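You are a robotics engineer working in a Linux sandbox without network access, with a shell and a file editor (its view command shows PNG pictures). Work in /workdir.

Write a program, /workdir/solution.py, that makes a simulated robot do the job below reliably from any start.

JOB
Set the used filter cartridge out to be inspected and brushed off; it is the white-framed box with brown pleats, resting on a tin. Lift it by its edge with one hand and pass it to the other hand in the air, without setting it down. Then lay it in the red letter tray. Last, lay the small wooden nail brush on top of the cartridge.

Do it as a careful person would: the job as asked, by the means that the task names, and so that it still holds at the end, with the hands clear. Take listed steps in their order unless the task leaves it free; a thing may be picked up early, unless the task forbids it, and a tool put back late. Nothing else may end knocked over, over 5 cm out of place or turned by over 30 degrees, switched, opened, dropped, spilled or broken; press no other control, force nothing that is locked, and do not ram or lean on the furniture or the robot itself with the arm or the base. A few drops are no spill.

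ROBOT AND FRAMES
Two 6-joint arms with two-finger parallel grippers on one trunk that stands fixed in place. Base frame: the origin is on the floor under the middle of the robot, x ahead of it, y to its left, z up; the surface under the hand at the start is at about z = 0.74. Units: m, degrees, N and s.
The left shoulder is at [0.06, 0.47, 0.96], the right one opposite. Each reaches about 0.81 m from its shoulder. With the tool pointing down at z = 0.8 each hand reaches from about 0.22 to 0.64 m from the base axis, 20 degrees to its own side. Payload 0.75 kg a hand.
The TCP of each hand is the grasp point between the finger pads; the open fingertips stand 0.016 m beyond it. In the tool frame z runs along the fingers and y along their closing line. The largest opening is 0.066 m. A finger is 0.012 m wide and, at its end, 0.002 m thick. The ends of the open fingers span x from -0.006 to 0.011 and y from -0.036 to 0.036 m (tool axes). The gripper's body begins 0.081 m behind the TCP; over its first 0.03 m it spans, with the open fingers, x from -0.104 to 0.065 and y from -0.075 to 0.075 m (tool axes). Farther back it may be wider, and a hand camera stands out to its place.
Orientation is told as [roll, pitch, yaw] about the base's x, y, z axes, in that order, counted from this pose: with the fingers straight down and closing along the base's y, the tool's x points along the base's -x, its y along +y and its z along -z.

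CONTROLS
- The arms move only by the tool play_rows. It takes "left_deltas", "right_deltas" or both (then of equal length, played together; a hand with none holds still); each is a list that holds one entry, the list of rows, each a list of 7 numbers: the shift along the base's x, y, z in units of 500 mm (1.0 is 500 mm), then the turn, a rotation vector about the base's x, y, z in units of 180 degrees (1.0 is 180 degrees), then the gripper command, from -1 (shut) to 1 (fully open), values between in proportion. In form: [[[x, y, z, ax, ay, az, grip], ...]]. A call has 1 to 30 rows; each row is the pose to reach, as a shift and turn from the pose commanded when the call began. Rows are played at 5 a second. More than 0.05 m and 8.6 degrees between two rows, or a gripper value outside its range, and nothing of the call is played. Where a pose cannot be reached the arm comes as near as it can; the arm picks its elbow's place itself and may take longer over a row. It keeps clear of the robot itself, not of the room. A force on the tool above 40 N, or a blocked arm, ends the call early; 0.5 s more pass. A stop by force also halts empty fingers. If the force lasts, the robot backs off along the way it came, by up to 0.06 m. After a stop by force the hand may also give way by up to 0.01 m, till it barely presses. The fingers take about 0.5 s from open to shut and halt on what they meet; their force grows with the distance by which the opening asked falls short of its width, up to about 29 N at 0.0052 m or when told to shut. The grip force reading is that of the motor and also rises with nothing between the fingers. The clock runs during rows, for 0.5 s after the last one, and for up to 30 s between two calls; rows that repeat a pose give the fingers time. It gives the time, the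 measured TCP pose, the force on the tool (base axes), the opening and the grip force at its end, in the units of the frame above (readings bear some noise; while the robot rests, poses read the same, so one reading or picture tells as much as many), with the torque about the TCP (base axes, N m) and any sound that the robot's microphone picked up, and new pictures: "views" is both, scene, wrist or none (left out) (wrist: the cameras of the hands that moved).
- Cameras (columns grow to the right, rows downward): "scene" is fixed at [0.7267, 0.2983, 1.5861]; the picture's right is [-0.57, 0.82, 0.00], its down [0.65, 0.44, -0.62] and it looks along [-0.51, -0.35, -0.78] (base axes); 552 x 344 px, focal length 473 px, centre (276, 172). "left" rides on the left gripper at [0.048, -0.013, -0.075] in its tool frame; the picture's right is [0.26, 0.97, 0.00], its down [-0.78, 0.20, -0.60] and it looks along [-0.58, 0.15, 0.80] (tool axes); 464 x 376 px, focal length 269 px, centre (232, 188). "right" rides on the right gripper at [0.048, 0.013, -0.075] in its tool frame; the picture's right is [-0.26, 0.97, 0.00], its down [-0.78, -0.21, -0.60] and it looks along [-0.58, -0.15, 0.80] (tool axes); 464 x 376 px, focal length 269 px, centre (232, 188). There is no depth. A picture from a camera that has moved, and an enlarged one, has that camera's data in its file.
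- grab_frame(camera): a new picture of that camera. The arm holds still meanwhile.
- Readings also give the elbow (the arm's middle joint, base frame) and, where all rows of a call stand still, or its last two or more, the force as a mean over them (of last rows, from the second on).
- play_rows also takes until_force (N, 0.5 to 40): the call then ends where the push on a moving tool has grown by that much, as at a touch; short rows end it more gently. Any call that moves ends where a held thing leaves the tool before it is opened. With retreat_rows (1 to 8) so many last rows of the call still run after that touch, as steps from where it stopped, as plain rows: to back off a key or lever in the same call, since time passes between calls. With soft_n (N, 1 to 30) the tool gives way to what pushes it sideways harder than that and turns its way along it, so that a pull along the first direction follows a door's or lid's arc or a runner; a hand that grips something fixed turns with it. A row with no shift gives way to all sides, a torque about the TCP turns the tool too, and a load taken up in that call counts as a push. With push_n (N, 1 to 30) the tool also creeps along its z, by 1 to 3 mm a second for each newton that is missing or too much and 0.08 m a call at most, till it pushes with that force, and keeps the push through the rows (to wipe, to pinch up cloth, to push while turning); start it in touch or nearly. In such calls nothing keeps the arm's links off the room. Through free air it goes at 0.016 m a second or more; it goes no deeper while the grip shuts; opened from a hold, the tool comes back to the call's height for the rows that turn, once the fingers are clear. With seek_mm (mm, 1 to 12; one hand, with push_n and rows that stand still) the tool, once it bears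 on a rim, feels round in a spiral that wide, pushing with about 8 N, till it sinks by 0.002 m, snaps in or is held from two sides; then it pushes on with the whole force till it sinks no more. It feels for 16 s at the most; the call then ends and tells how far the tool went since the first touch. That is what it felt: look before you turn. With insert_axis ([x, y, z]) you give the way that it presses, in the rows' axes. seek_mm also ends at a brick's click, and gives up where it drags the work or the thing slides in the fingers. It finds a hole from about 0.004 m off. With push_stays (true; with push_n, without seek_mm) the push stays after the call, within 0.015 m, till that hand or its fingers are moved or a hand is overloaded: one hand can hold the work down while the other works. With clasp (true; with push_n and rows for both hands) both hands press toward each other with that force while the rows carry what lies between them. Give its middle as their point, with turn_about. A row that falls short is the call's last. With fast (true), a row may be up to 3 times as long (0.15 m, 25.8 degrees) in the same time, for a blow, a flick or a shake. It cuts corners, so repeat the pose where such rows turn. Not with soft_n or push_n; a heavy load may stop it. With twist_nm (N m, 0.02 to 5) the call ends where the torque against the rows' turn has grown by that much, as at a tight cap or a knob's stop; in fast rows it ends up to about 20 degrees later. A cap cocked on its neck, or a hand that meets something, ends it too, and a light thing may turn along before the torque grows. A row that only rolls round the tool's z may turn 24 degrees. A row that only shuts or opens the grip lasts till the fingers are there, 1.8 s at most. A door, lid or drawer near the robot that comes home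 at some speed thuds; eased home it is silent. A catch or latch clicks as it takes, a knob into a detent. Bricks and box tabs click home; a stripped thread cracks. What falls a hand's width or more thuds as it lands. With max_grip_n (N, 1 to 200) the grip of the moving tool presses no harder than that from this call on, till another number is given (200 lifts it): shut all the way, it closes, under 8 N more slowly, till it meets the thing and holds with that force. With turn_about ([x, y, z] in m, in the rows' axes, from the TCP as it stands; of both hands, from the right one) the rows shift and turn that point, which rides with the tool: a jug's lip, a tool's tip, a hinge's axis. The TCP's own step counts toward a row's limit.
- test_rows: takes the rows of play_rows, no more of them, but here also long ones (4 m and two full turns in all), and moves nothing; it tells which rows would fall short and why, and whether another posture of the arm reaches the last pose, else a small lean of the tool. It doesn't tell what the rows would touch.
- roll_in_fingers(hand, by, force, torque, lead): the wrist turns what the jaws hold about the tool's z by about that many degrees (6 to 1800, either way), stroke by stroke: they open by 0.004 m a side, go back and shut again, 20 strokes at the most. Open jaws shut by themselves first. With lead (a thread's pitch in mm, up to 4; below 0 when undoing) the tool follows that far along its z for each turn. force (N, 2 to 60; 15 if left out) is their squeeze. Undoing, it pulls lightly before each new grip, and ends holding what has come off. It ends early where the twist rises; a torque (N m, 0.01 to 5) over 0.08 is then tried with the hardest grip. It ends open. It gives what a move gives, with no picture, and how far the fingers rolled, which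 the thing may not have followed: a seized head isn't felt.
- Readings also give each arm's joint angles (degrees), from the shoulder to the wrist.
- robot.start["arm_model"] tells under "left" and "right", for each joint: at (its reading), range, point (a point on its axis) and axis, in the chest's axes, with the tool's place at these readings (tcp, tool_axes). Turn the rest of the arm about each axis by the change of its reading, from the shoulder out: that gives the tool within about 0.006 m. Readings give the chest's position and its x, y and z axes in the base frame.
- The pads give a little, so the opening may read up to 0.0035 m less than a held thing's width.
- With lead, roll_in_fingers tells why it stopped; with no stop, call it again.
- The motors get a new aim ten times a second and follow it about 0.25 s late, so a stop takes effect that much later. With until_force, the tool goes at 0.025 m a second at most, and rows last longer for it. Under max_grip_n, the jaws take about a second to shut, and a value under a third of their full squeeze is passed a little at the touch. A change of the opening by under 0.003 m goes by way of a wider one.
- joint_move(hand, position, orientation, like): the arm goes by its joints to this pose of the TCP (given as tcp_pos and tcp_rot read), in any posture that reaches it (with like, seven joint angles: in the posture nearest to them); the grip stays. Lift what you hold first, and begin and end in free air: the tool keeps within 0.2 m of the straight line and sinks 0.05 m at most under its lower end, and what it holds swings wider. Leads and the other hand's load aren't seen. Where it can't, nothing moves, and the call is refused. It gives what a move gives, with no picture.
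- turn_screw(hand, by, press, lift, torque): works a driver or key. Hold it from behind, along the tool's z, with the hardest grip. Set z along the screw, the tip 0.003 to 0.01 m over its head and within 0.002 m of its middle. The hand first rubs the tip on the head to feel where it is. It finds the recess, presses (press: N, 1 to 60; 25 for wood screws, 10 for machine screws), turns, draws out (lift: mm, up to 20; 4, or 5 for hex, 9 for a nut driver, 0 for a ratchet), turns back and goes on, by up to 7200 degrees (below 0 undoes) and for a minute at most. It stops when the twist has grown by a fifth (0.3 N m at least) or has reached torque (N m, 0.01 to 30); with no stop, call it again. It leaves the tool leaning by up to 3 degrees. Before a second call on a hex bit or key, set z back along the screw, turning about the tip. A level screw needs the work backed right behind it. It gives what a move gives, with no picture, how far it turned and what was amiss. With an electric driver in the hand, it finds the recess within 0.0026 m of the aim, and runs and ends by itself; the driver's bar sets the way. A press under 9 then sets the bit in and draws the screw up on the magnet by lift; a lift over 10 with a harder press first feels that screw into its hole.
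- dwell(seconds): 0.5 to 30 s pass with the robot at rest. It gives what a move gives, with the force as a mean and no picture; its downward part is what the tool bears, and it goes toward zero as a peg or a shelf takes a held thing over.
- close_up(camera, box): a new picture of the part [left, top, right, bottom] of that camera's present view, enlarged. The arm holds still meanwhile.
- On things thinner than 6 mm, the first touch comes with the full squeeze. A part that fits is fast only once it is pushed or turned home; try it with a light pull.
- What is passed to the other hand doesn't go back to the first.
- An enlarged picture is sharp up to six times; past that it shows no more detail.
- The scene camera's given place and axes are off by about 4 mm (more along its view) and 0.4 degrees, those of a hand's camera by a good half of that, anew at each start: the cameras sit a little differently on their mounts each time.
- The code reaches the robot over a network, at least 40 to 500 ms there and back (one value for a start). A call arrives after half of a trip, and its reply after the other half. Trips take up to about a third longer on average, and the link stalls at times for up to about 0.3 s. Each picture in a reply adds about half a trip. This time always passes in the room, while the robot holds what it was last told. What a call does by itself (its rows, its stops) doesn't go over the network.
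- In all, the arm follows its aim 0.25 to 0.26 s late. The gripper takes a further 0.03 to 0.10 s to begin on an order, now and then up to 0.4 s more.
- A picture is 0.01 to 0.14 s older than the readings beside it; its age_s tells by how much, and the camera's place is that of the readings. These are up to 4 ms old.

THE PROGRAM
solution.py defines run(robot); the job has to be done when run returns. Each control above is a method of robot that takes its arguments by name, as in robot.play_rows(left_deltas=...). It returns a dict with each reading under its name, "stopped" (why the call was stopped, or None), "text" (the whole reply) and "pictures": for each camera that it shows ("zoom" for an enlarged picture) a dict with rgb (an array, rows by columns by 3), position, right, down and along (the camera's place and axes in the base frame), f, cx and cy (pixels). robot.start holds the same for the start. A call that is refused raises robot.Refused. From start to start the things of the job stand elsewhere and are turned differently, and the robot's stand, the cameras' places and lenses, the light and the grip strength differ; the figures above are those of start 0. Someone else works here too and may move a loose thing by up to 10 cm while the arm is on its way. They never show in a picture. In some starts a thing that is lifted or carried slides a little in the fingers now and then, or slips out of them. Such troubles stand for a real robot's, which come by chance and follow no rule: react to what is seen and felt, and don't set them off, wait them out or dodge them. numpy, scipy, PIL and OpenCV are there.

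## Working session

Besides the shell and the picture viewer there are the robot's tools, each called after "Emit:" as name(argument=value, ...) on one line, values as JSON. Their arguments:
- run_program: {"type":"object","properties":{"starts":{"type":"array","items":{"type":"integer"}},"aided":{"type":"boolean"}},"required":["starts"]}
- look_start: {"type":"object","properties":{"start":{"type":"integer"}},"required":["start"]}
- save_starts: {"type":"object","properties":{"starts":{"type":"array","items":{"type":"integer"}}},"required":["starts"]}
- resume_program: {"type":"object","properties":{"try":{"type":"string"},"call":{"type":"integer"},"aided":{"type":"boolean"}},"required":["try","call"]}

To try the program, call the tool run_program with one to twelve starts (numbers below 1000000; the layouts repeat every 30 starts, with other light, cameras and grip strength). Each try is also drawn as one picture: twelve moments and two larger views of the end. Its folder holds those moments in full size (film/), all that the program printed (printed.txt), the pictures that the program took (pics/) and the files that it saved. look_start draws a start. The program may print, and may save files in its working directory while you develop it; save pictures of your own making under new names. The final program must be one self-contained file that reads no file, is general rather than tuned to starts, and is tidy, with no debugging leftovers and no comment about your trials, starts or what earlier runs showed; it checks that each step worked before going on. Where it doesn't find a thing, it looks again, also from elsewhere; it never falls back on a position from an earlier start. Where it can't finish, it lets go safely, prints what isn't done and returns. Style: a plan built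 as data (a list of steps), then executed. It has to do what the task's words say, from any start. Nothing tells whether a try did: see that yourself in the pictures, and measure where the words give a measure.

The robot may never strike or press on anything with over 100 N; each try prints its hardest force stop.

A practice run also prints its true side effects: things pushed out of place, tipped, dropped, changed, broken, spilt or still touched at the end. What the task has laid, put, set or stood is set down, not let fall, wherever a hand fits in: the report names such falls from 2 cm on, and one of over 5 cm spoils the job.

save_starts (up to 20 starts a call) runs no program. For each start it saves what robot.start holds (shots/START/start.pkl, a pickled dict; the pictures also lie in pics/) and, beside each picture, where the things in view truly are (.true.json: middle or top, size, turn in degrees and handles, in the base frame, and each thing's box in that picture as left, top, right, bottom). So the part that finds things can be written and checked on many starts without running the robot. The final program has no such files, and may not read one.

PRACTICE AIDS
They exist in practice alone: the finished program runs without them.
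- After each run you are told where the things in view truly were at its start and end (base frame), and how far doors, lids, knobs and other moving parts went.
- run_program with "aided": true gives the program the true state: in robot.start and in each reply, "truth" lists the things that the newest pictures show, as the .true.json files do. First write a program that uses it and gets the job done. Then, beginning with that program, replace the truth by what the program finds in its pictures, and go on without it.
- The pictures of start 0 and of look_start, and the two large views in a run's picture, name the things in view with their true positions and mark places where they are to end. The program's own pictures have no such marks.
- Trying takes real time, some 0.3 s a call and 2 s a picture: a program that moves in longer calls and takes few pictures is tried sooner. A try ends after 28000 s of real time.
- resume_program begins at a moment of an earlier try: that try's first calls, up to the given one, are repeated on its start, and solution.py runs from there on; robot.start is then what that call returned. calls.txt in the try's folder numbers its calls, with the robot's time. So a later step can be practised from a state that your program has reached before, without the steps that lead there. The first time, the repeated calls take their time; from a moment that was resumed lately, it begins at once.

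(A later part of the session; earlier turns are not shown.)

```bash
cd /workdir && cat src/4_job.py
```

```text
# ---------------------------------------------------------------- the job

class Job:
    """The robot, its latest readings and what is known of the things."""

    def __init__(self, robot):
        self.robot, self.state = robot, robot.start
        self.left, self.right = Arm(self, "left"), Arm(self, "right")
        self.cartridge = self.tray = self.edge = None

    def picture(self, camera):
        return self.robot.grab_frame(camera=camera)["pictures"][camera]

    def scene(self):
        return View(self.picture("scene"))

    def search(self, name, finder, arm, spots):
        """Look for a thing in the scene picture, then with the hand's camera over each spot in turn."""
        view = self.scene()
        pose, share = finder(view, False)
        DBG.see("find " + name, view, pose, share, name)  # dbg
        for x, y in spots if share < 0.45 else ():
            view = arm.look_at(np.array([x, y, 0.8]), down_axes(), 0.4)
            pose, share = finder(view, True)
            DBG.see("search " + name, view, pose, share, name)  # dbg
            if share >= 0.45:
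                break
        if share < 0.45:
            raise Failed("the %s was not found" % name)
        return pose


def holds_cartridge(arm):
    return abs(arm.opening - 2 * CARTRIDGE_HALF[2]) < 0.007


def check_hold(arm):
    if not holds_cartridge(arm):
        raise Failed("the cartridge is no longer in the %s hand" % arm.side)


def locate_cartridge(job):
    base = TABLE_Z + TIN_HEIGHT
    pose = job.search("cartridge", lambda view, loose: find_cartridge(view, base, loose), job.left,
                      [(0.45, 0.15), (0.5, 0.32), (0.45, 0.0)])
    job.cartridge = pose.levelled(base + CARTRIDGE_HALF[2])


def locate_tray(job):
    job.tray = job.search("tray", find_tray, job.right, [(0.47, -0.15), (0.5, 0.0), (0.47, -0.3)]).levelled(TABLE_Z)


def lane_of(tray):
    """The tray's axis along which the right hand comes in: a frame on its floor, and its half length."""
    heading = (tray.yaw() - 30) % 90 + 30
    lengthwise = abs(wrapped(heading - tray.yaw(), 180)) < 45
    return Pose([0, 0, TRAY_FLOOR], turn(UP, heading - tray.yaw())), lengthwise


def line_up(arm, face, edge):
    """From a little above, where the pleats show how the cartridge leans, line the tool up with the face."""
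    stance = jaws_at(arm.side, -0.065, 0.035)
    for _ in range(5):
        arm.reach(face @ stance, within=0.006, tries=2, step=0.025)
        view = arm.view()
        seen = fit_face(view, face, edge.half_length, 0.045, 6)
        DBG.face("line up", view, face, seen, arm)  # dbg
        if seen is None:
            return None
        whole, share = None, 0.0
        if seen.inv()(view.pose.p)[2] > 0.035:
            whole, share = fit_cartridge(view, seen @ edge.frame.inv(), 0.02, (0.002, 0.02, 0.001), (1, 6, 3), edge.frame)
        if share > 0.3:
            seen = whole @ edge.frame
        DBG.face("lean %.2f" % share, view, face, seen, arm)  # dbg
        face, goal = seen, seen @ stance
        if share > 0.3 and np.linalg.norm(goal.p - arm.tcp.p) < 0.012:
            break
    return face


def slide_on(arm, face, edge):
    """Slide the open jaws over the edge in stages, centring them on it at each."""
    for depth in (-0.025, 0.01, GRIP_DEPTH):
        for _ in range(4):
            if not arm.reach(face @ jaws_at(arm.side, depth), step=0.012):
                return False
            view = arm.view()
            seen = fit_face(view, face, edge.half_length, 0.015, 1.5)
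            DBG.face("slide %.3f" % depth, view, face, seen, arm)  # dbg
            if seen is None:
                if depth < 0:
                    return False
                break
            face = seen
            ahead, _, above = face.inv()(arm.tcp.p) - jaws_at(arm.side, depth).p
            if abs(above) < 0.003 and abs(ahead) < 0.006:
                break
    return True


def take_by_edge(arm, cartridge, heading):
    """Shut the arm's jaws on the edge that it meets along heading; returns that edge."""
    for attempt in range(3):
        if attempt:
            view = arm.look_at(cartridge.p, side_axes(arm.side, heading, 40), 0.3)
            seen, share = fit_cartridge(view, cartridge, 0.12, 0.05, 10)
            DBG.see("look", view, seen, share, "cartridge")  # dbg
            if share < 0.4:
                continue
            cartridge = seen.levelled(seen.p[2])
        edge = edge_towards(cartridge, heading)
        face = cartridge @ edge.frame
        arm.play(face @ jaws_at(arm.side, -0.08, 0.08))
        face = line_up(arm, face, edge)
        if face is None:
            continue
        if slide_on(arm, face, edge):
            arm.set_grip(-1)
            DBG.note("shut", arm)  # dbg
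            if holds_cartridge(arm):
                return edge
            arm.set_grip(1)
        arm.steer(arm.tcp @ Pose([0, 0, -0.08]), step=0.015)
    raise Failed("the %s hand could not take the cartridge by its edge" % arm.side)


def lift_cartridge(job):
    left = job.left
    job.edge = take_by_edge(left, job.cartridge, -90)
    left.steer(left.tcp.moved(0.11 * UP), step=0.015)
    DBG.note("lifted", left)  # dbg
    check_hold(left)


def pass_cartridge(job):
    left, right = job.left, job.right
    # The right hand takes the side that lets it lay the cartridge lengthwise in the tray.
    opposite = lane_of(job.tray)[1] == (job.edge.half_length < job.edge.depth / 2)
    middle, heading = ([0.38, 0.0, 0.97], 90) if opposite else ([0.34, 0.0, 0.98], 135)
    right.play(Pose([0.36, -0.27, 1.06], side_axes("right", 90, 30)))
    face = Pose(middle, turn(UP, -heading)) @ Pose([-job.edge.depth / 2, 0, 0])
    left.reach(face @ jaws_at("left", GRIP_DEPTH), within=0.005, tries=2, step=0.025)
    DBG.note("offered", left)  # dbg
    check_hold(left)
    job.edge = take_by_edge(right, face @ job.edge.frame.inv(), heading)
    left.set_grip(1)
    left.steer(left.tcp @ Pose([0, 0, -0.09]), step=0.02)
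    DBG.note("passed", right)  # dbg
    check_hold(right)
    left.play(Pose([0.33, 0.26, 1.06], side_axes("left", -90, 45)))


def grip_depth(arm, edge, depth):
    """How far the fingertips now reach past the held edge."""
    view = arm.view(fingers=False)
    face = arm.tcp @ jaws_at(arm.side, depth).inv()
    seen = fit_face(view, face, edge.half_length, 0.008, 6)
    DBG.face("in hand", view, face, seen, arm)  # dbg
    return depth if seen is None else seen.inv()(arm.tcp.p)[0] + FINGER_TIP


class Lowering:
    """Tool poses, in the lane's frame, for standing the cartridge on its far edge and easing it down.

    The gripper is too tall to reach the tray's floor level, so the cartridge comes in tilted. Then
    the jaws open, and the near edge rides down on the lower finger as that steepens and draws out.
    """

    def __init__(self, length, half_lane, depth):
        self.length, self.half_lane, self.depth = length, half_lane, depth
        self.last_gap = min(2 * half_lane - length - 0.059, 0.045)
        self.first_gap = max(self.last_gap, 0.032)

    def pose(self, height, steeper, under, gap, opening=FULL_OPENING):
        """Near edge at `height`, the finger `steeper` than the cartridge and `under` it by so much."""
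        tilt = np.arcsin(height / self.length)
        axes = side_axes("right", 0, np.degrees(tilt) + steeper)
        near_edge = np.array([self.half_lane - gap - self.length * np.cos(tilt), 0, height])
        return Pose(near_edge + (under - FINGER_TIP) * axes[:, 2] + opening / 2 * axes[:, 1], axes)

    def gripped(self, lift):
        return self.pose(0.093, 0, self.depth, self.first_gap, 2 * CARTRIDGE_HALF[2]).moved(lift * UP)

    def release(self):
        under = min(self.depth, 0.024)
        return [self.pose(0.061, 21, under, self.first_gap), self.pose(0.045, 29, under, self.last_gap),
                self.pose(0.031, 39, 0.011, self.last_gap), self.pose(0.022, 48, -0.008, self.last_gap)]


def lay_cartridge(job):
    left, right, edge = job.left, job.right, job.edge
    locate_tray(job)
    tray = job.tray
    lengthwise = edge.half_length < edge.depth / 2
    heading = wrapped(tray.yaw() + (0 if lengthwise else 90) - 90, 180) + 90
    lane = Pose([0, 0, TRAY_FLOOR], turn(UP, heading - tray.yaw()))
    half_lane = TRAY_HALF[0 if lengthwise else 1] - TRAY_WALL
    lowering = Lowering(edge.depth, half_lane, grip_depth(right, edge, GRIP_DEPTH))
    right.steer(tray @ lane @ lowering.gripped(0.12), step=0.025, turn_step=5)
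    check_hold(right)
    left.look_at(tray.p + 0.08 * UP, side_axes("left", -90, 50), 0.4)

    # `tool` is where the right tool is seen to be, in the lane's frame.
    tool = lowering.gripped(0.12)
    seen_tray = tray

    def to_readings(goal):
        axes = (tray @ lane).R
        return right.tcp.moved(axes @ (goal.p - tool.p), axes @ tool.rotvec_to(goal))

    def go(goal, **how):
        nonlocal tool
        before, axes = right.tcp, (tray @ lane).R
        right.reach(to_readings(goal), **how)
        tool = tool.moved(axes.T @ (right.tcp.p - before.p), axes.T @ before.rotvec_to(right.tcp))

    for lift in (0.085, 0.03, -0.002, None):
        check_hold(right)
        view = left.view()
        hold = edge.frame @ jaws_at("right", lowering.depth)
        seen_tray, share = fit_tray(view, seen_tray, 0.1, (0.05, 0.05, 0.02), (5, 5, 10))
        DBG.see("watch tray", view, seen_tray, share, "tray")  # dbg
        cartridge, share2 = fit_cartridge(view, seen_tray @ lane @ tool @ hold.inv(), 0.1, 0.04, 8)
        DBG.rel("watch", view, seen_tray, cartridge, share2)  # dbg
        tool = (seen_tray @ lane).inv() @ cartridge @ hold
        if lift is not None:
            go(lowering.gripped(lift), step=0.012)
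            lowering = Lowering(edge.depth, half_lane, grip_depth(right, edge, lowering.depth))
    right.set_grip(1, rows=5, rest=1)
    DBG.note("open", right, True)  # dbg
    for goal in lowering.release():
        go(goal, step=0.008, turn_step=3, within=0.003, tries=3)
        DBG.note("release", right, True)  # dbg
    right.steer(right.tcp.moved(0.03 * UP) @ Pose([0, 0, -0.02]), right.tcp.moved(0.13 * UP) @ Pose([0, 0, -0.04]), step=0.02)
    view = left.view()
    cartridge, share = fit_cartridge(view, seen_tray @ lane @ Pose([half_lane - lowering.last_gap - edge.depth, 0, 0.02]) @ edge.frame.inv(), 0.05, 0.03, 8)
    DBG.rel("laid", view, seen_tray, cartridge, share)  # dbg
    job.cartridge = tray @ seen_tray.inv() @ cartridge
    left.play(Pose([0.33, 0.3, 1.06], side_axes("left", -90, 45)))


def take_brush(job):
    right = job.right
    for _ in range(5):
        brush = job.search("brush", lambda view, loose: find_brush(view, TABLE_Z, loose), right,
                           [(0.42, -0.37), (0.52, -0.45), (0.45, -0.2)])
        heading = wrapped(brush.yaw() - 10, 180) + 10
        grasp = Pose([*brush.p[:2], TABLE_Z + 0.028], down_axes(heading))
        right.play(grasp.moved(0.16 * UP))
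        for height in (0.09, 0.045, 0.0):
            right.reach(grasp.moved(height * UP), step=0.015)
            view = right.view()
            seen, share = find_brush(view, grasp.p[2] - 0.028, True)
            DBG.see("brush %.2f" % height, view, seen, share, "brush", right)  # dbg
            if share < 0.3 or np.linalg.norm(seen.p[:2] - grasp.p[:2]) > 0.035:
                break
            grasp = Pose(seen.p + 0.011 * UP, down_axes(heading + wrapped(seen.yaw() - heading, 180)))
        else:
            right.set_grip(-1)
            right.steer(right.tcp.moved(0.12 * UP), step=0.02)
            DBG.note("brush up", right, True)  # dbg
            if right.opening > 0.028:
                return
            right.set_grip(1)
        right.steer(right.tcp.moved(0.12 * UP), step=0.03)
    raise Failed("the brush could not be picked up")


def lay_brush(job):
    right = job.right
    spot = Pose(job.cartridge.p + 0.048 * UP, down_axes(45))
    right.steer(spot.moved(0.08 * UP), step=0.03)
    view = right.view(False); DBG.see("over", view, None, 0, "cartridge")  # dbg
    right.reach(spot, step=0.01)
    DBG.note("brush down", right, True)  # dbg
    view = right.view(False); DBG.see("down", view, None, 0, "cartridge")  # dbg
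    right.set_grip(1)
    right.steer(spot.moved(0.12 * UP))
    view = right.look_at(job.cartridge.p, down_axes(20), 0.33)
    DBG.see("final", view, None, 0, "cartridge")  # dbg


Step = namedtuple("Step", "name action")

PLAN = [
    Step("find the tray", locate_tray),
    Step("find the cartridge", locate_cartridge),
    Step("lift the cartridge by its edge with the left hand", lift_cartridge),
    Step("pass the cartridge to the right hand", pass_cartridge),
    Step("lay the cartridge in the tray", lay_cartridge),
    Step("pick up the brush", take_brush),
    Step("lay the brush on the cartridge", lay_brush),
]


def run(robot):
    robot = DBG.wrap(robot)  # dbg
    job = Job(robot)
    for k, step in enumerate(PLAN):
        try:
            step.action(job)
        except Failed as reason:
            print("Stopped: %s. Not done: %s." % (reason, "; ".join(rest.name for rest in PLAN[k:])))
            return
    print("Done.")
```

Emit:
run_program(starts=[3,1,0], aided=true)

```text
start 3: the program ran to its end; ended at 140 s after 118 calls; force stops 0; side effects: none; picture: runs/006_start3/film.png
truly, at the start (base frame, m): used filter cassette middle [0.37, 0.15, 0.87], turned -90.0 degrees; offcut tray top [0.41, -0.15, 0.744], turned -90.0 degrees; nail brush middle [0.263, -0.403, 0.757], turned -111.0 degrees; letter tray middle [0.41, -0.15, 0.772], turned -90.0 degrees; key ring tin middle [0.37, 0.15, 0.78], turned -90.0 degrees; amber laser shield middle [0.772, -0.275, 1.06], slid to 0.165 (shut 0.0, open 0.165); metal card middle [0.569, 0.041, 0.743], turned -90.0 degrees
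truly, at the end (base frame, m): used filter cassette middle [0.399, -0.149, 0.764], turned -96.0 degrees; offcut tray top [0.406, -0.177, 0.744], turned -94.0 degrees; nail brush middle [0.404, -0.16, 0.801], turned -139.0 degrees; letter tray middle [0.406, -0.177, 0.772], turned -94.0 degrees; lid middle [0.37, 0.15, 0.828], turned -90.0 degrees; key ring tin middle [0.37, 0.15, 0.78], turned -90.0 degrees; grey spacer middle [0.538, 0.084, 0.748], turned -90.0 degrees; metal card middle [0.569, 0.041, 0.743], turned -90.0 degrees; metal card middle [0.568, 0.04, 0.74], turned -90.0 degrees; metal card middle [0.569, 0.041, 0.742], turned -90.0 degrees; metal card middle [0.569, 0.041, 0.741], turned -91.0 degrees
truly, parts that move: amber laser shield slides from 0 (shut) to 165 (open) mm: 165 at the start, 165 to 165 on the way, 165 at the end
 0.54 err [ 8. -9. -3.] 
 69  79.5 watch rel [ -2.  34. 158.] yaw -1.7 tilt 32.5 share 0.85 err [ 4. -2.  0.] | cart [0.404, -0.114, 0.898] y-91.0 t32 z[0.833, 0.963]
 71  82.5 in hand r m0.46 d [-0.3  0.   3.4] [ 0.4 -0.   0.7] tcp [23.2 -0.3 -3.4]
 72  82.5 watch tray p [ 0.418 -0.158  0.737] yaw -1 tilt 0 share 0.67 err [ 8. -8. -3.] 
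 72  82.5 watch rel [ 2. 31. 95.] yaw -0.2 tilt 33.7 share 0.78 err [ 4. -1. -3.] | cart [0.408, -0.118, 0.838] y-90.0 t32 z[0.774, 0.902]
 74  85.0 in hand r m0.42 d [0.2 0.  2.7] [0.4 0.  0.7] tcp [23.  -0.3 -2.7]
 75  85.0 watch tray p [ 0.418 -0.158  0.737] yaw -1 tilt 1 share 0.70 err [ 8. -8. -3.] 
 75  85.0 watch rel [ 6. 29. 62.] yaw 0.4 tilt 32.2 share 0.76 err [ 7. -3. -7.] | cart [0.409, -0.118, 0.809] y-90.0 t32 z[0.746, 0.873]
 77  88.0 open r [ 0.43  -0.17   0.824] [60.1, -1.0, 0.8] o 0.066 g 0.0 | cart [0.409, -0.12, 0.801] y-91.0 t27 z[0.744, 0.857]
 81  92.3 release r [ 0.421 -0.188  0.809] [49.8, 1.2, 0.1] o 0.066 g 0.1 | cart [0.403, -0.138, 0.794] y-95.0 t21 z[0.744, 0.843]
 84  95.5 release r [ 0.424 -0.176  0.799] [47.9, -0.5, 0.6] o 0.066 g 0.0 | cart [0.403, -0.127, 0.79] y-93.0 t18 z[0.744, 0.835]
 88  99.4 release r [ 0.424 -0.184  0.789] [42.5, 0.3, 0.5] o 0.066 g 0.2 | cart [0.403, -0.135, 0.786] y-93.0 t16 z[0.744, 0.829]
 91 102.1 release r [ 0.425 -0.197  0.794] [36.8, 0.1, 0.1] o 0.0661 g 0.7 | cart [0.402, -0.148, 0.789] y-94.0 t18 z[0.744, 0.834]
 93 105.2 laid rel [-7.  0. 19.] yaw -5.2 tilt 1.6 share 0.86 err [  2. -27.  -5.] | cart [0.399, -0.149, 0.764] y-96.0 t0 z[0.744, 0.784]
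 95 108.5 find brush p [ 0.268 -0.395  0.757] yaw 63 tilt 0 share 0.61 err [5. 8. 0.] 
 99 115.0 brush 0.09 p [ 0.272 -0.402  0.756] yaw 73 tilt 1 share 0.88 err [ 9.  1. -1.] in tool [  4.  -7. 101.]
101 117.2 brush 0.04 p [ 0.267 -0.401  0.756] yaw 73 tilt 2 share 0.83 err [ 4.  2. -1.] in tool [ 2.  4. 57.]
104 120.4 brush 0.00 p [ 0.263 -0.399  0.756] yaw 74 tilt 4 share 0.93 err [ 0.  4. -1.] in tool [-1.  4. 10.]
107 124.6 brush up r [ 0.261 -0.402  0.877] [1.8, 1.0, 73.4] o 0.035 g 24.2 | brus [0.26, -0.402, 0.87] y-111.0 t2 z[0.852, 0.888]
109 127.8 over none | cart [0.399, -0.149, 0.764] y-96.0 t0 z[0.744, 0.784]
113 133.1 brush down r [ 0.402 -0.152  0.807] [0.0, -0.1, 44.9] o 0.035 g 23.5 | brus [0.404, -0.16, 0.801] y-139.0 t0 z[0.784, 0.818]
114 133.1 down none | cart [0.399, -0.149, 0.764] y-96.0 t0 z[0.744, 0.784]
118 139.1 final none | cart [0.399, -0.149, 0.764] y-96.0 t0 z[0.744, 0.784]
Done.

start 1: the program ran to its end; ended at 98 s after 85 calls; force stops 0; side effects: filter pad used is still touched; picture: runs/006_start1/film.png
truly, at the start (base frame, m): used filter cassette middle [0.37, 0.15, 0.87], turned -90.0 degrees; offcut tray top [0.41, -0.15, 0.744], turned -90.0 degrees; nail brush middle [0.446, -0.331, 0.757], turned 13.0 degrees; key ring tin middle [0.37, 0.15, 0.78], turned -90.0 degrees; letter tray middle [0.41, -0.15, 0.772], turned -90.0 degrees; metal card middle [0.569, 0.041, 0.743], turned -90.0 degrees
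truly, at the end (base frame, m): used filter cassette middle [0.283, -0.236, 0.989], turned -79.0 degrees; offcut tray top [0.41, -0.15, 0.744], turned -90.0 degrees; nail brush middle [0.446, -0.331, 0.757], turned 13.0 degrees; lid middle [0.37, 0.15, 0.828], turned -90.0 degrees; key ring tin middle [0.37, 0.15, 0.78], turned -90.0 degrees; letter tray middle [0.41, -0.15, 0.772], turned -90.0 degrees; grey spacer middle [0.538, 0.084, 0.748], turned -90.0 degrees
truly, parts that move: amber laser shield slides from 0 (shut) to 165 (open) mm: 165 at the start, 165 to 165 on the way, 165 at the end
0.3 0.  0.1] [-0. -0. -0.] tcp [-80.8  -1.5  32.2]
 35  40.0 lean 0.23 r m0.42 d [0.3 0.  0.1] [-0. -0. -0.] tcp [-80.8  -1.5  32.2]
 37  41.6 line up r m0.45 d [-0.9  0.  -0.2] [0. 0. 0.] tcp [-80.3   0.4  36. ]
 37  41.6 lean 0.25 r m0.45 d [-0.9  0.  -0.2] [0. 0. 0.] tcp [-80.3   0.4  36. ]
 39  43.2 line up r m0.46 d [ 0.5  0.  -0. ] [-0.  0. -0.] tcp [-81.1   0.4  36. ]
 39  43.2 lean 0.24 r m0.46 d [ 0.5  0.  -0. ] [-0.  0. -0.] tcp [-81.1   0.4  36. ]
 42  46.8 slide -0.025 r m0.40 d [ 7.8 -0.   2.2] [-1.8  0.   5.9] tcp [-48.3   5.6  -1.8]
 44  48.2 slide -0.025 r m0.41 d [35.1  0.   1. ] [ 1.4 -0.  -2.8] tcp [-75.   -3.9  -1.3]
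 46  50.1 slide -0.025 r none 0.20
 49  54.7 look p [ 0.352 -0.016  0.935] yaw -4 tilt 2 share 0.83 err [ -3.  -5. -26.] 
 52  58.7 line up r m0.42 d [12.7  0.  23.7] [ 2.5 -0.   2.1] tcp [-95.8   4.9   9.4]
 52  58.7 lean 0.00 r m0.42 d [12.7  0.  23.7] [ 2.5 -0.   2.1] tcp [-95.8   4.9   9.4]
 55  61.9 line up r m0.46 d [11.9 -0.  -8.2] [-0.1 -0.   1. ] tcp [-92.2   2.   42.9]
 55  61.9 lean 0.44 r m0.46 d [13.8  5.5 -5.6] [-0.1 -2.4  1.4] tcp [-92.5  -2.8  44.2]
 58  64.6 line up r m0.50 d [-4.  0. -0.] [0. 0. 0.] tcp [-76.8   0.1  35.1]
 58  64.6 lean 0.43 r m0.50 d [-2.4  4.6  2.5] [-0.2 -0.1 -0.6] tcp [-78.3  -5.4  32.7]
 60  67.0 slide -0.025 r m0.51 d [-10.6   0.    2.2] [0. 0. 0.] tcp [-30.7   0.2  -1.1]
 64  70.6 slide -0.025 r m0.44 d [-1.   0.  -0.2] [ 0.6  0.  -1.6] tcp [-40.3  -1.4  -1.1]
 69  75.9 slide 0.010 r m0.54 d [ 1.  -0.  -0.9] [-0.3  0.   2.4] tcp [-6.4 -1.1  2.5]
 72  78.9 slide 0.038 r m0.49 d [-1.   0.  -1.1] [0. 0. 0.] tcp [23.1 -0.9 -0.1]
 74  81.0 shut r [ 0.338 -0.065  0.956] [92.5, 2.8, -0.6] o 0.0399 g 21.9 | cart [0.355, -0.011, 0.958] y-95.0 t3 z[0.933, 0.984]
 77  84.9 passed r [ 0.338 -0.064  0.955] [92.1, 2.7, -0.5] o 0.0399 g 22.2 | cart [0.355, -0.01, 0.957] y-95.0 t3 z[0.932, 0.982]
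 79  87.5 find tray p [ 0.459 -0.189  0.74 ] yaw -90 tilt 0 share 0.36 err [ 49. -39.  -0.] 
 81  92.0 search tray none | tray [0.41, -0.15, 0.772] y-90.0 t0 z[0.74, 0.805]
 82  94.4 TEXT right ['right hand out of reach, approached as far as the arm can: row 4 (row 4: the arm is stretched; short by 0.013 m and 0.0 degrees)']
 83  94.4 search tray none | tray [0.41, -0.15, 0.772] y-90.0 t0 z[0.74, 0.805]
 85  97.8 search tray none | tray [0.41, -0.15, 0.772] y-90.0 t0 z[0.74, 0.805]
Stopped: the tray was not found. Not done: lay the cartridge in the tray; pick up the brush; lay the brush on the cartridge.

start 0: the program ran to its end; ended at 105 s after 85 calls; force stops 0; side effects: card gold was pushed out of place; offcut tray was pushed out of place; filter pad used is still touched; picture: runs/006_start0/film.png
truly, at the start (base frame, m): used filter cassette middle [0.37, 0.2, 0.87], turned -90.0 degrees; offcut tray top [0.353, -0.103, 0.744], turned -179.0 degrees; nail brush middle [0.373, -0.348, 0.757], turned -96.0 degrees; key ring tin middle [0.37, 0.2, 0.78], turned -90.0 degrees; letter tray middle [0.353, -0.103, 0.772], turned -179.0 degrees; metal card middle [0.569, 0.091, 0.743], turned -90.0 degrees; grey spacer middle [0.597, 0.134, 0.748], turned -90.0 degrees
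truly, at the end (base frame, m): used filter cassette middle [0.523, 0.033, 0.856], turned -175.0 degrees; nail brush middle [0.373, -0.348, 0.757], turned -96.0 degrees; letter tray middle [0.435, -0.031, 0.772], turned 168.0 degrees; metal card middle [0.631, 0.09, 0.743], turned -97.0 degrees; grey spacer middle [0.597, 0.137, 0.748], turned -86.0 degrees; lid middle [0.371, 0.201, 0.828], turned -89.0 degrees; key ring tin middle [0.371, 0.201, 0.78], turned -89.0 degrees; amber laser shield middle [0.772, -0.225, 1.06], slid to 0.165 (shut 0.0, open 0.165); slatted aluminium tray middle [0.799, -0.228, 0.76], turned -91.0 degrees; laser engraver middle [0.835, -0.193, 0.92], turned -90.0 degrees
truly, parts that move: amber laser shield slides from 0 (shut) to 165 (open) mm: 165 at the start, 165 to 165 on the way, 165 at the end; laser stop button slides from 0 (shut) to 5 (open) mm: 0 at the start, 0 to 0 on the way, 0 at the end
7.0 t5 z[0.938, 0.994]
 31  40.8 FORCE right [-30.4, -8.9, -1.0]
 32  42.1 FORCE right [24.7, 7.1, -1.7]
 34  43.3 line up r m0.43 d [ 10.6  -0.  -21.2] [-6.5  0.   0.1] tcp [-91.4  -6.   47.1]
 34  43.3 lean 0.49 r m0.43 d [ 10.6  20.  -23.6] [-6.9  3.1 -0.9] tcp [-93.4 -27.7  42.1]
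 35  45.2 FORCE right [29.5, 10.3, -5.4]
 36  45.2 line up r m0.55 d [3.5 0.  1.1] [-0.  0. -0.] tcp [-83.3  -1.4  35.4]
 36  45.2 lean 0.56 r m0.55 d [ 3.4 -2.3  0.9] [-0.2 -0.2  0.1] tcp [-83.1   1.   35.8]
 40  51.2 FORCE right [-23.1, -10.6, 4.2]
 41  51.2 slide -0.025 r m0.56 d [14.1  0.  -2.3] [-0.  0. -0.] tcp [-54.3   0.2   0.9]
 46  56.5 slide -0.025 r m0.51 d [-12.2   0.    3.8] [0. 0. 0.] tcp [-27.8   0.4  -7.2]
 51  61.8 slide -0.025 r m0.54 d [11.5  0.  -5.1] [-0.  0. -0.] tcp [-53.2   0.1   8.1]
 54  65.0 slide -0.025 r m0.51 d [-12.4   0.    4.1] [ 0. -0.  0.] tcp [-29.4   0.7  -3.8]
 55  66.8 FORCE right [24.1, 11.7, -7.9]
 57  67.9 slide 0.010 r m0.53 d [ 8.8 -0.  -3. ] [-0.  0. -0.] tcp [-14.   -1.    3.3]
 61  71.8 slide 0.010 r m0.48 d [-2.1 -0.   0.9] [-2.9 -0.  -5.7] tcp [-3.7 -0.8  0.4]
 62  73.8 FORCE right [21.1, 10.9, -8.0]
 64  75.0 slide 0.038 r m0.40 d [-2.3 -0.   1. ] [1.5 0.  3.8] tcp [24.8 -1.8 -0.9]
 66  77.2 shut r [ 0.376 -0.057  0.957] [87.9, -10.4, 38.7] o 0.04 g 28.6 | cart [0.324, -0.001, 0.963] y-137.0 t5 z[0.935, 0.99]
 68  81.3 FORCE left [-26.1, 10.4, 2.8]
 69  81.3 passed r [ 0.376 -0.058  0.956] [87.6, -10.7, 39.0] o 0.04 g 29.5 | cart [0.322, -0.002, 0.961] y-137.0 t5 z[0.933, 0.99]
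 71  84.4 find tray p [ 0.354 -0.112  0.74 ] yaw -89 tilt 0 share 0.58 err [ 1. -9. -0.] 
 72  84.4 in hand r m0.32 d [-0.1  0.  -5.5] [0.2 0.  2.8] tcp [22.1 -1.1  5.5]
 76  91.6 watch tray p [ 0.347 -0.086  0.72 ] yaw -87 tilt 3 share 0.41 err [ -6.  17. -20.] 
 76  91.6 watch rel [-13. -11. 210.] yaw 5.1 tilt 23.1 share 0.77 err [ 5. -8.  5.] | cart [0.349, -0.085, 0.945] y-177.0 t23 z[0.876, 1.014]
 79  95.8 in hand r m0.41 d [-11.8   0.    3.9] [-4.2  0.  -2.4] tcp [33.8  1.7 -3.8]
 80  95.8 watch tray p [ 0.292 -0.117  0.667] yaw -95 tilt 56 share 0.39 err [-61. -14. -73.] 
 80  95.8 watch rel [  66. -146.  159.] yaw 7.1 tilt 38.8 share 0.55 err [ 101. -154.   13.] | cart [0.36, -0.067, 0.886] y-178.0 t26 z[0.815, 0.957]
 85 104.8 in hand r m0.38 d [ 4.9  0.  -5.2] [ 4.  -0.  -2.4] tcp [28.9  1.5  5.1]
Stopped: the cartridge is no longer in the right hand. Not done: lay the cartridge in the tray; pick up the brush; lay the brush on the cartridge.
```

```bash
cd /workdir && cat runs/006_start3/printed.txt; echo; cat runs/006_start1/printed.txt | head -50; echo; cat runs/006_start0/printed.txt | head -40
```

```text
  1   0.0 find tray p [ 0.41  -0.15   0.738] yaw -1 tilt 0 share 0.66 err [ 0. -0. -2.] 
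  2   0.0 find cartridge p [0.371 0.15  0.866] yaw -0 tilt 0 share 0.98 err [ 1. -0. -4.] 
  5   6.7 line up l m0.72 d [-3.6 -0.   2.6] [1.9 0.  1. ] tcp [-79.    2.2  33.5]
  5   6.7 lean 0.60 l m0.72 d [-3.6  6.8  2.9] [2.7 0.7 5. ] tcp [-79.8   1.4  32.4]
  8  11.2 slide -0.025 l m0.72 d [ 0.7  0.  -2. ] [-0.2  0.  -0.5] tcp [-41.2   0.2   0.8]
 11  14.2 slide 0.010 l m0.67 d [-1.3  0.  -0.2] [-0.2  0.  -1. ] tcp [-4.5 -0.1  0.2]
 13  16.1 slide 0.038 l m0.57 d [ 0.7  0.  -0.5] [-0.6  0.  -1.8] tcp [20.   0.2  0.1]
 15  18.2 shut l [0.379 0.218 0.87 ] [-89.4, -2.4, 3.3] o 0.0396 g 23.7 | cart [0.37, 0.15, 0.87] y-90.0 t0 z[0.85, 0.89]
 17  21.0 lifted l [0.382 0.216 0.968] [-88.8, -1.0, 3.2] o 0.0396 g 23.8 | cart [0.373, 0.149, 0.965] y-90.0 t2 z[0.941, 0.99]
 21  27.5 offered l [0.381 0.062 0.969] [-90.0, -0.1, -0.2] o 0.0396 g 24.5 | cart [0.367, -0.006, 0.97] y-93.0 t2 z[0.946, 0.995]
 24  31.2 line up r m0.54 d [ -8.    0.  -25.3] [ 0.2  0.  -3.8] tcp [-71.8  -4.8  60.8]
 24  31.2 lean 0.27 r m0.54 d [ -8.    0.  -25.3] [ 0.2  0.  -3.8] tcp [-71.8  -4.8  60.8]
 26  33.3 line up r m0.40 d [ 3.4  0.  -2.1] [0.5 0.  1. ] tcp [-83.2   3.1  38.4]
 26  33.3 lean 0.00 r m0.40 d [ 3.4  0.  -2.1] [0.5 0.  1. ] tcp [-83.2   3.1  38.4]
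 28  35.5 line up r m0.44 d [ 0.3  0.  -0.3] [-0.  0. -0.] tcp [-83.4   2.3  32.5]
 28  35.5 lean 0.00 r m0.44 d [ 0.3  0.  -0.3] [-0.  0. -0.] tcp [-83.4   2.3  32.5]
 30  37.2 line up r m0.42 d [ 2.1  0.  -0.7] [-0.  0. -0.] tcp [-83.9  -0.9  36.1]
 30  37.2 lean 0.00 r m0.42 d [ 2.1  0.  -0.7] [-0.  0. -0.] tcp [-83.9  -0.9  36.1]
 32  38.9 line up r m0.41 d [-1.1  0.   0.7] [0. 0. 0.] tcp [-79.7   1.5  34.6]
 32  38.9 lean 0.00 r m0.41 d [-1.1  0.   0.7] [0. 0. 0.] tcp [-79.7   1.5  34.6]
 34  41.3 slide -0.025 r m0.48 d [ 4.8 -0.   2.2] [-0.  0. -0.] tcp [-45.8  -0.4  -2.7]
 36  43.4 slide 0.010 r m0.36 d [0.6 0.  3.5] [ 0.2  0.  -1. ] tcp [-7.6 -0.7 -4.3]
 41  48.3 slide 0.010 r m0.40 d [-0.6  0.  -0.6] [-0.3 -0.   2.4] tcp [-5.8  0.7 -1.1]
 46  53.8 slide 0.038 r m0.38 d [1.1 0.  3.6] [ 0. -0. -0.] tcp [21.2 -0.4 -5. ]
 51  58.8 slide 0.038 r m0.41 d [0.2 0.  0.1] [-0.2  0.  -0.4] tcp [21.6  0.7 -3.2]
 53  60.3 slide 0.038 r m0.39 d [-1.2  0.   0.1] [-0.  -0.   0.4] tcp [23.6 -0.1  1.1]
 55  62.6 shut r [ 0.381 -0.06   0.952] [90.0, 0.0, -1.5] o 0.0409 g 23.7 | cart [0.369, -0.007, 0.972] y-93.0 t2 z[0.947, 0.997]
 58  66.5 passed r [ 0.381 -0.06   0.952] [90.0, -0.1, -1.5] o 0.0409 g 23.9 | cart [0.369, -0.007, 0.973] y-93.0 t2 z[0.947, 0.998]
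 60  69.2 find tray p [ 0.409 -0.153  0.737] yaw 0 tilt 0 share 0.55 err [-1. -3. -3.] 
 61  69.2 in hand r m0.36 d [-0.4  0.   3.4] [-0.2 -0.  -0.4] tcp [22.4  0.2 -3.4]
 65  75.5 watch tray p [ 0.418 -0.159  0.737] yaw -1 tilt 1 share 0.55 err [ 8. -9. -3.] 
 65  75.5 watch rel [-23.  18. 197.] yaw 0.9 tilt 36.0 share 0.69 err [10. -5. -5.] | cart [0.377, -0.127, 0.942] y-88.0 t35 z[0.871, 1.013]
 68  79.5 in hand r m0.51 d [-0.5  0.   2.7] [ 0. -0.  0.] tcp [22.9 -0.  -2.7]
 69  79.5 watch tray p [ 0.418 -0.159  0.737] yaw -1 tilt 1 share 0.54 err [ 8. -9. -3.] 
 69  79.5 watch rel [ -2.  34. 158.] yaw -1.7 tilt 32.5 share 0.85 err [ 4. -2.  0.] | cart [0.404, -0.114, 0.898] y-91.0 t32 z[0.833, 0.963]
 71  82.5 in hand r m0.46 d [-0.3  0.   3.4] [ 0.4 -0.   0.7] tcp [23.2 -0.3 -3.4]
 72  82.5 watch tray p [ 0.418 -0.158  0.737] yaw -1 tilt 0 share 0.67 err [ 8. -8. -3.] 
 72  82.5 watch rel [ 2. 31. 95.] yaw -0.2 tilt 33.7 share 0.78 err [ 4. -1. -3.] | cart [0.408, -0.118, 0.838] y-90.0 t32 z[0.774, 0.902]
 74  85.0 in hand r m0.42 d [0.2 0.  2.7] [0.4 0.  0.7] tcp [23.  -0.3 -2.7]
 75  85.0 watch tray p [ 0.418 -0.158  0.737] yaw -1 tilt 1 share 0.70 err [ 8. -8. -3.] 
 75  85.0 watch rel [ 6. 29. 62.] yaw 0.4 tilt 32.2 share 0.76 err [ 7. -3. -7.] | cart [0.409, -0.118, 0.809] y-90.0 t32 z[0.746, 0.873]
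 77  88.0 open r [ 0.43  -0.17   0.824] [60.1, -1.0, 0.8] o 0.066 g 0.0 | cart [0.409, -0.12, 0.801] y-91.0 t27 z[0.744, 0.857]
 81  92.3 release r [ 0.421 -0.188  0.809] [49.8, 1.2, 0.1] o 0.066 g 0.1 | cart [0.403, -0.138, 0.794] y-95.0 t21 z[0.744, 0.843]
 84  95.5 release r [ 0.424 -0.176  0.799] [47.9, -0.5, 0.6] o 0.066 g 0.0 | cart [0.403, -0.127, 0.79] y-93.0 t18 z[0.744, 0.835]
 88  99.4 release r [ 0.424 -0.184  0.789] [42.5, 0.3, 0.5] o 0.066 g 0.2 | cart [0.403, -0.135, 0.786] y-93.0 t16 z[0.744, 0.829]
 91 102.1 release r [ 0.425 -0.197  0.794] [36.8, 0.1, 0.1] o 0.0661 g 0.7 | cart [0.402, -0.148, 0.789] y-94.0 t18 z[0.744, 0.834]
 93 105.2 laid rel [-7.  0. 19.] yaw -5.2 tilt 1.6 share 0.86 err [  2. -27.  -5.] | cart [0.399, -0.149, 0.764] y-96.0 t0 z[0.744, 0.784]
 95 108.5 find brush p [ 0.268 -0.395  0.757] yaw 63 tilt 0 share 0.61 err [5. 8. 0.] 
 99 115.0 brush 0.09 p [ 0.272 -0.402  0.756] yaw 73 tilt 1 share 0.88 err [ 9.  1. -1.] in tool [  4.  -7. 101.]
101 117.2 brush 0.04 p [ 0.267 -0.401  0.756] yaw 73 tilt 2 share 0.83 err [ 4.  2. -1.] in tool [ 2.  4. 57.]
104 120.4 brush 0.00 p [ 0.263 -0.399  0.756] yaw 74 tilt 4 share 0.93 err [ 0.  4. -1.] in tool [-1.  4. 10.]
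107 124.6 brush up r [ 0.261 -0.402  0.877] [1.8, 1.0, 73.4] o 0.035 g 24.2 | brus [0.26, -0.402, 0.87] y-111.0 t2 z[0.852, 0.888]
109 127.8 over none | cart [0.399, -0.149, 0.764] y-96.0 t0 z[0.744, 0.784]
113 133.1 brush down r [ 0.402 -0.152  0.807] [0.0, -0.1, 44.9] o 0.035 g 23.5 | brus [0.404, -0.16, 0.801] y-139.0 t0 z[0.784, 0.818]
114 133.1 down none | cart [0.399, -0.149, 0.764] y-96.0 t0 z[0.744, 0.784]
118 139.1 final none | cart [0.399, -0.149, 0.764] y-96.0 t0 z[0.744, 0.784]
Done.

  1   0.0 find tray p [ 0.411 -0.146  0.734] yaw 0 tilt 1 share 0.67 err [ 1.  4. -6.] 
  2   0.0 find cartridge p [0.373 0.15  0.866] yaw 1 tilt 1 share 0.73 err [ 3.  0. -4.] 
  5   6.6 line up l m0.66 d [-6.   0.   2.9] [1.3 0.  3. ] tcp [-76.4   4.1  34.3]
  5   6.6 lean 0.67 l m0.66 d [-6.7 14.   3.2] [2.2 0.3 7.3] tcp [-77.1  -3.6  34. ]
  8  10.0 slide -0.025 l m0.69 d [-2.4  0.  -3.1] [-0.6  0.  -1.5] tcp [-38.2   0.3   2.7]
 13  15.2 slide 0.010 l m0.69 d [ 2.2 -0.   0.5] [ 0.1  0.  -0.5] tcp [-8.  -0.4 -3.2]
 17  18.8 slide 0.010 l m0.67 d [ 0.5 -0.   0.4] [-0.2  0.  -0.5] tcp [-6.3 -0.9 -2.1]
 19  20.7 slide 0.038 l m0.63 d [ 0.4 -0.  -0.2] [-0.8 -0.  -0.4] tcp [21.2  0.1  1.3]
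 21  22.8 shut l [0.389 0.22  0.872] [-89.7, -2.1, 5.2] o 0.0399 g 22.3 | cart [0.37, 0.149, 0.87] y-90.0 t1 z[0.848, 0.892]
 23  25.5 lifted l [0.394 0.219 0.978] [-89.6, -2.1, 5.1] o 0.0399 g 21.8 | cart [0.374, 0.145, 0.97] y-90.0 t3 z[0.944, 0.996]
 27  32.0 offered l [0.381 0.063 0.969] [-89.6, 0.1, 0.2] o 0.0399 g 21.9 | cart [0.353, -0.009, 0.961] y-95.0 t3 z[0.936, 0.985]
 30  35.7 line up r m0.45 d [ -3.2   0.  -15.7] [3.4 0.  0.9] tcp [-77.7   3.7  51.1]
 30  35.7 lean 0.25 r m0.45 d [ -3.2   0.  -15.7] [3.4 0.  0.9] tcp [-77.7   3.7  51.1]
 32  37.3 line up r m0.42 d [-1.  -0.   1.7] [-0.7  0.  -1. ] tcp [-79.3   1.6  30.3]
 32  37.3 lean 0.24 r m0.42 d [-1.  -0.   1.7] [-0.7  0.  -1. ] tcp [-79.3   1.6  30.3]
 35  40.0 line up r m0.42 d [0.3 0.  0.1] [-0. -0. -0.] tcp [-80.8  -1.5  32.2]
 35  40.0 lean 0.23 r m0.42 d [0.3 0.  0.1] [-0. -0. -0.] tcp [-80.8  -1.5  32.2]
 37  41.6 line up r m0.45 d [-0.9  0.  -0.2] [0. 0. 0.] tcp [-80.3   0.4  36. ]
 37  41.6 lean 0.25 r m0.45 d [-0.9  0.  -0.2] [0. 0. 0.] tcp [-80.3   0.4  36. ]
 39  43.2 line up r m0.46 d [ 0.5  0.  -0. ] [-0.  0. -0.] tcp [-81.1   0.4  36. ]
 39  43.2 lean 0.24 r m0.46 d [ 0.5  0.  -0. ] [-0.  0. -0.] tcp [-81.1   0.4  36. ]
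 42  46.8 slide -0.025 r m0.40 d [ 7.8 -0.   2.2] [-1.8  0.   5.9] tcp [-48.3   5.6  -1.8]
 44  48.2 slide -0.025 r m0.41 d [35.1  0.   1. ] [ 1.4 -0.  -2.8] tcp [-75.   -3.9  -1.3]
 46  50.1 slide -0.025 r none 0.20
 49  54.7 look p [ 0.352 -0.016  0.935] yaw -4 tilt 2 share 0.83 err [ -3.  -5. -26.] 
 52  58.7 line up r m0.42 d [12.7  0.  23.7] [ 2.5 -0.   2.1] tcp [-95.8   4.9   9.4]
 52  58.7 lean 0.00 r m0.42 d [12.7  0.  23.7] [ 2.5 -0.   2.1] tcp [-95.8   4.9   9.4]
 55  61.9 line up r m0.46 d [11.9 -0.  -8.2] [-0.1 -0.   1. ] tcp [-92.2   2.   42.9]
 55  61.9 lean 0.44 r m0.46 d [13.8  5.5 -5.6] [-0.1 -2.4  1.4] tcp [-92.5  -2.8  44.2]
 58  64.6 line up r m0.50 d [-4.  0. -0.] [0. 0. 0.] tcp [-76.8   0.1  35.1]
 58  64.6 lean 0.43 r m0.50 d [-2.4  4.6  2.5] [-0.2 -0.1 -0.6] tcp [-78.3  -5.4  32.7]
 60  67.0 slide -0.025 r m0.51 d [-10.6   0.    2.2] [0. 0. 0.] tcp [-30.7   0.2  -1.1]
 64  70.6 slide -0.025 r m0.44 d [-1.   0.  -0.2] [ 0.6  0.  -1.6] tcp [-40.3  -1.4  -1.1]
 69  75.9 slide 0.010 r m0.54 d [ 1.  -0.  -0.9] [-0.3  0.   2.4] tcp [-6.4 -1.1  2.5]
 72  78.9 slide 0.038 r m0.49 d [-1.   0.  -1.1] [0. 0. 0.] tcp [23.1 -0.9 -0.1]
 74  81.0 shut r [ 0.338 -0.065  0.956] [92.5, 2.8, -0.6] o 0.0399 g 21.9 | cart [0.355, -0.011, 0.958] y-95.0 t3 z[0.933, 0.984]
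 77  84.9 passed r [ 0.338 -0.064  0.955] [92.1, 2.7, -0.5] o 0.0399 g 22.2 | cart [0.355, -0.01, 0.957] y-95.0 t3 z[0.932, 0.982]
 79  87.5 find tray p [ 0.459 -0.189  0.74 ] yaw -90 tilt 0 share 0.36 err [ 49. -39.  -0.] 
 81  92.0 search tray none | tray [0.41, -0.15, 0.772] y-90.0 t0 z[0.74, 0.805]
 82  94.4 TEXT right ['right hand out of reach, approached as far as the arm can: row 4 (row 4: the arm is stretched; short by 0.013 m and 0.0 degrees)']
 83  94.4 search tray none | tray [0.41, -0.15, 0.772] y-90.0 t0 z[0.74, 0.805]
 85  97.8 search tray none | tray [0.41, -0.15, 0.772] y-90.0 t0 z[0.74, 0.805]
Stopped: the tray was not found. Not done: lay the cartridge in the tray; pick up the brush; lay the brush on the cartridge.

  1   0.0 find tray p [ 0.353 -0.114  0.74 ] yaw -89 tilt 0 share 0.93 err [  0. -11.  -0.] 
  2   0.0 find cartridge p [0.371 0.193 0.867] yaw -0 tilt 0 share 0.88 err [ 1. -7. -3.] 
  5   7.1 line up l m0.57 d [-11.2   0.   13.3] [-1.2 -0.   2.9] tcp [-72.3   2.9  23.6]
  5   7.1 lean 0.00 l m0.57 d [-11.2   0.   13.3] [-1.2 -0.   2.9] tcp [-72.3   2.9  23.6]
  8  10.7 line up l m0.51 d [11.8  0.  -4.7] [ 0.6 -0.   3.3] tcp [-92.9   5.6  40. ]
  8  10.7 lean 0.67 l m0.51 d [12.9 14.2 -1.7] [ 0.6 -1.7  3.5] tcp [-93.7  -8.4  40. ]
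 11  13.6 line up l m0.54 d [-6.3  0.  -1.9] [-1.  -0.  -3.8] tcp [-73.7  -6.2  36.1]
 11  13.6 lean 0.54 l m0.54 d [-4.3  4.8  0.4] [-0.3  0.1 -1.4] tcp [-75.9  -7.5  33.7]
 14  17.4 slide -0.025 l m0.70 d [-8.6 -0.  -1.1] [-0. -0. -0.] tcp [-32.2   0.2   0.2]
 16  19.0 slide -0.025 l m0.71 d [0.  0.  0.6] [-0.  0. -0.] tcp [-39.2  -0.2  -1.4]
 20  23.4 slide 0.010 l m0.68 d [-1.3  0.  -0.9] [-0.4 -0.  -1. ] tcp [-4.4  0.7 -0.1]
 23  26.6 slide 0.038 l m0.63 d [ 0.4  0.  -1.8] [-0.8 -0.  -0.4] tcp [21.6 -0.5  0.5]
 25  28.8 shut l [0.391 0.27  0.88 ] [-91.3, 1.5, 4.1] o 0.0398 g 29.1 | cart [0.371, 0.2, 0.87] y-90.0 t1 z[0.848, 0.892]
 27  31.7 lifted l [0.395 0.27  0.982] [-91.2, 2.5, 4.0] o 0.0398 g 28.9 | cart [0.377, 0.199, 0.97] y-89.0 t2 z[0.946, 0.995]
 29  37.8 FORCE left [-20.7, 12.6, 0.8]
 30  37.8 offered l [0.385 0.046 0.982] [-88.5, 0.4, -44.7] o 0.0398 g 29.0 | cart [0.324, -0.001, 0.966] y-137.0 t5 z[0.938, 0.994]
 31  40.8 FORCE right [-30.4, -8.9, -1.0]
 32  42.1 FORCE right [24.7, 7.1, -1.7]
 34  43.3 line up r m0.43 d [ 10.6  -0.  -21.2] [-6.5  0.   0.1] tcp [-91.4  -6.   47.1]
 34  43.3 lean 0.49 r m0.43 d [ 10.6  20.  -23.6] [-6.9  3.1 -0.9] tcp [-93.4 -27.7  42.1]
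 35  45.2 FORCE right [29.5, 10.3, -5.4]
 36  45.2 line up r m0.55 d [3.5 0.  1.1] [-0.  0. -0.] tcp [-83.3  -1.4  35.4]
 36  45.2 lean 0.56 r m0.55 d [ 3.4 -2.3  0.9] [-0.2 -0.2  0.1] tcp [-83.1   1.   35.8]
 40  51.2 FORCE right [-23.1, -10.6, 4.2]
 41  51.2 slide -0.025 r m0.56 d [14.1  0.  -2.3] [-0.  0. -0.] tcp [-54.3   0.2   0.9]
 46  56.5 slide -0.025 r m0.51 d [-12.2   0.    3.8] [0. 0. 0.] tcp [-27.8   0.4  -7.2]
 51  61.8 slide -0.025 r m0.54 d [11.5  0.  -5.1] [-0.  0. -0.] tcp [-53.2   0.1   8.1]
 54  65.0 slide -0.025 r m0.51 d [-12.4   0.    4.1] [ 0. -0.  0.] tcp [-29.4   0.7  -3.8]
 55  66.8 FORCE right [24.1, 11.7, -7.9]
 57  67.9 slide 0.010 r m0.53 d [ 8.8 -0.  -3. ] [-0.  0. -0.] tcp [-14.   -1.    3.3]
 61  71.8 slide 0.010 r m0.48 d [-2.1 -0.   0.9] [-2.9 -0.  -5.7] tcp [-3.7 -0.8  0.4]
 62  73.8 FORCE right [21.1, 10.9, -8.0]
 64  75.0 slide 0.038 r m0.40 d [-2.3 -0.   1. ] [1.5 0.  3.8] tcp [24.8 -1.8 -0.9]
 66  77.2 shut r [ 0.376 -0.057  0.957] [87.9, -10.4, 38.7] o 0.04 g 28.6 | cart [0.324, -0.001, 0.963] y-137.0 t5 z[0.935, 0.99]
 68  81.3 FORCE left [-26.1, 10.4, 2.8]
 69  81.3 passed r [ 0.376 -0.058  0.956] [87.6, -10.7, 39.0] o 0.04 g 29.5 | cart [0.322, -0.002, 0.961] y-137.0 t5 z[0.933, 0.99]
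 71  84.4 find tray p [ 0.354 -0.112  0.74 ] yaw -89 tilt 0 share 0.58 err [ 1. -9. -0.] 
 72  84.4 in hand r m0.32 d [-0.1  0.  -5.5] [0.2 0.  2.8] tcp [22.1 -1.1  5.5]
 76  91.6 watch tray p [ 0.347 -0.086  0.72 ] yaw -87 tilt 3 share 0.41 err [ -6.  17. -20.] 
 76  91.6 watch rel [-13. -11. 210.] yaw 5.1 tilt 23.1 share 0.77 err [ 5. -8.  5.] | cart [0.349, -0.085, 0.945] y-177.0 t23 z[0.876, 1.014]
```

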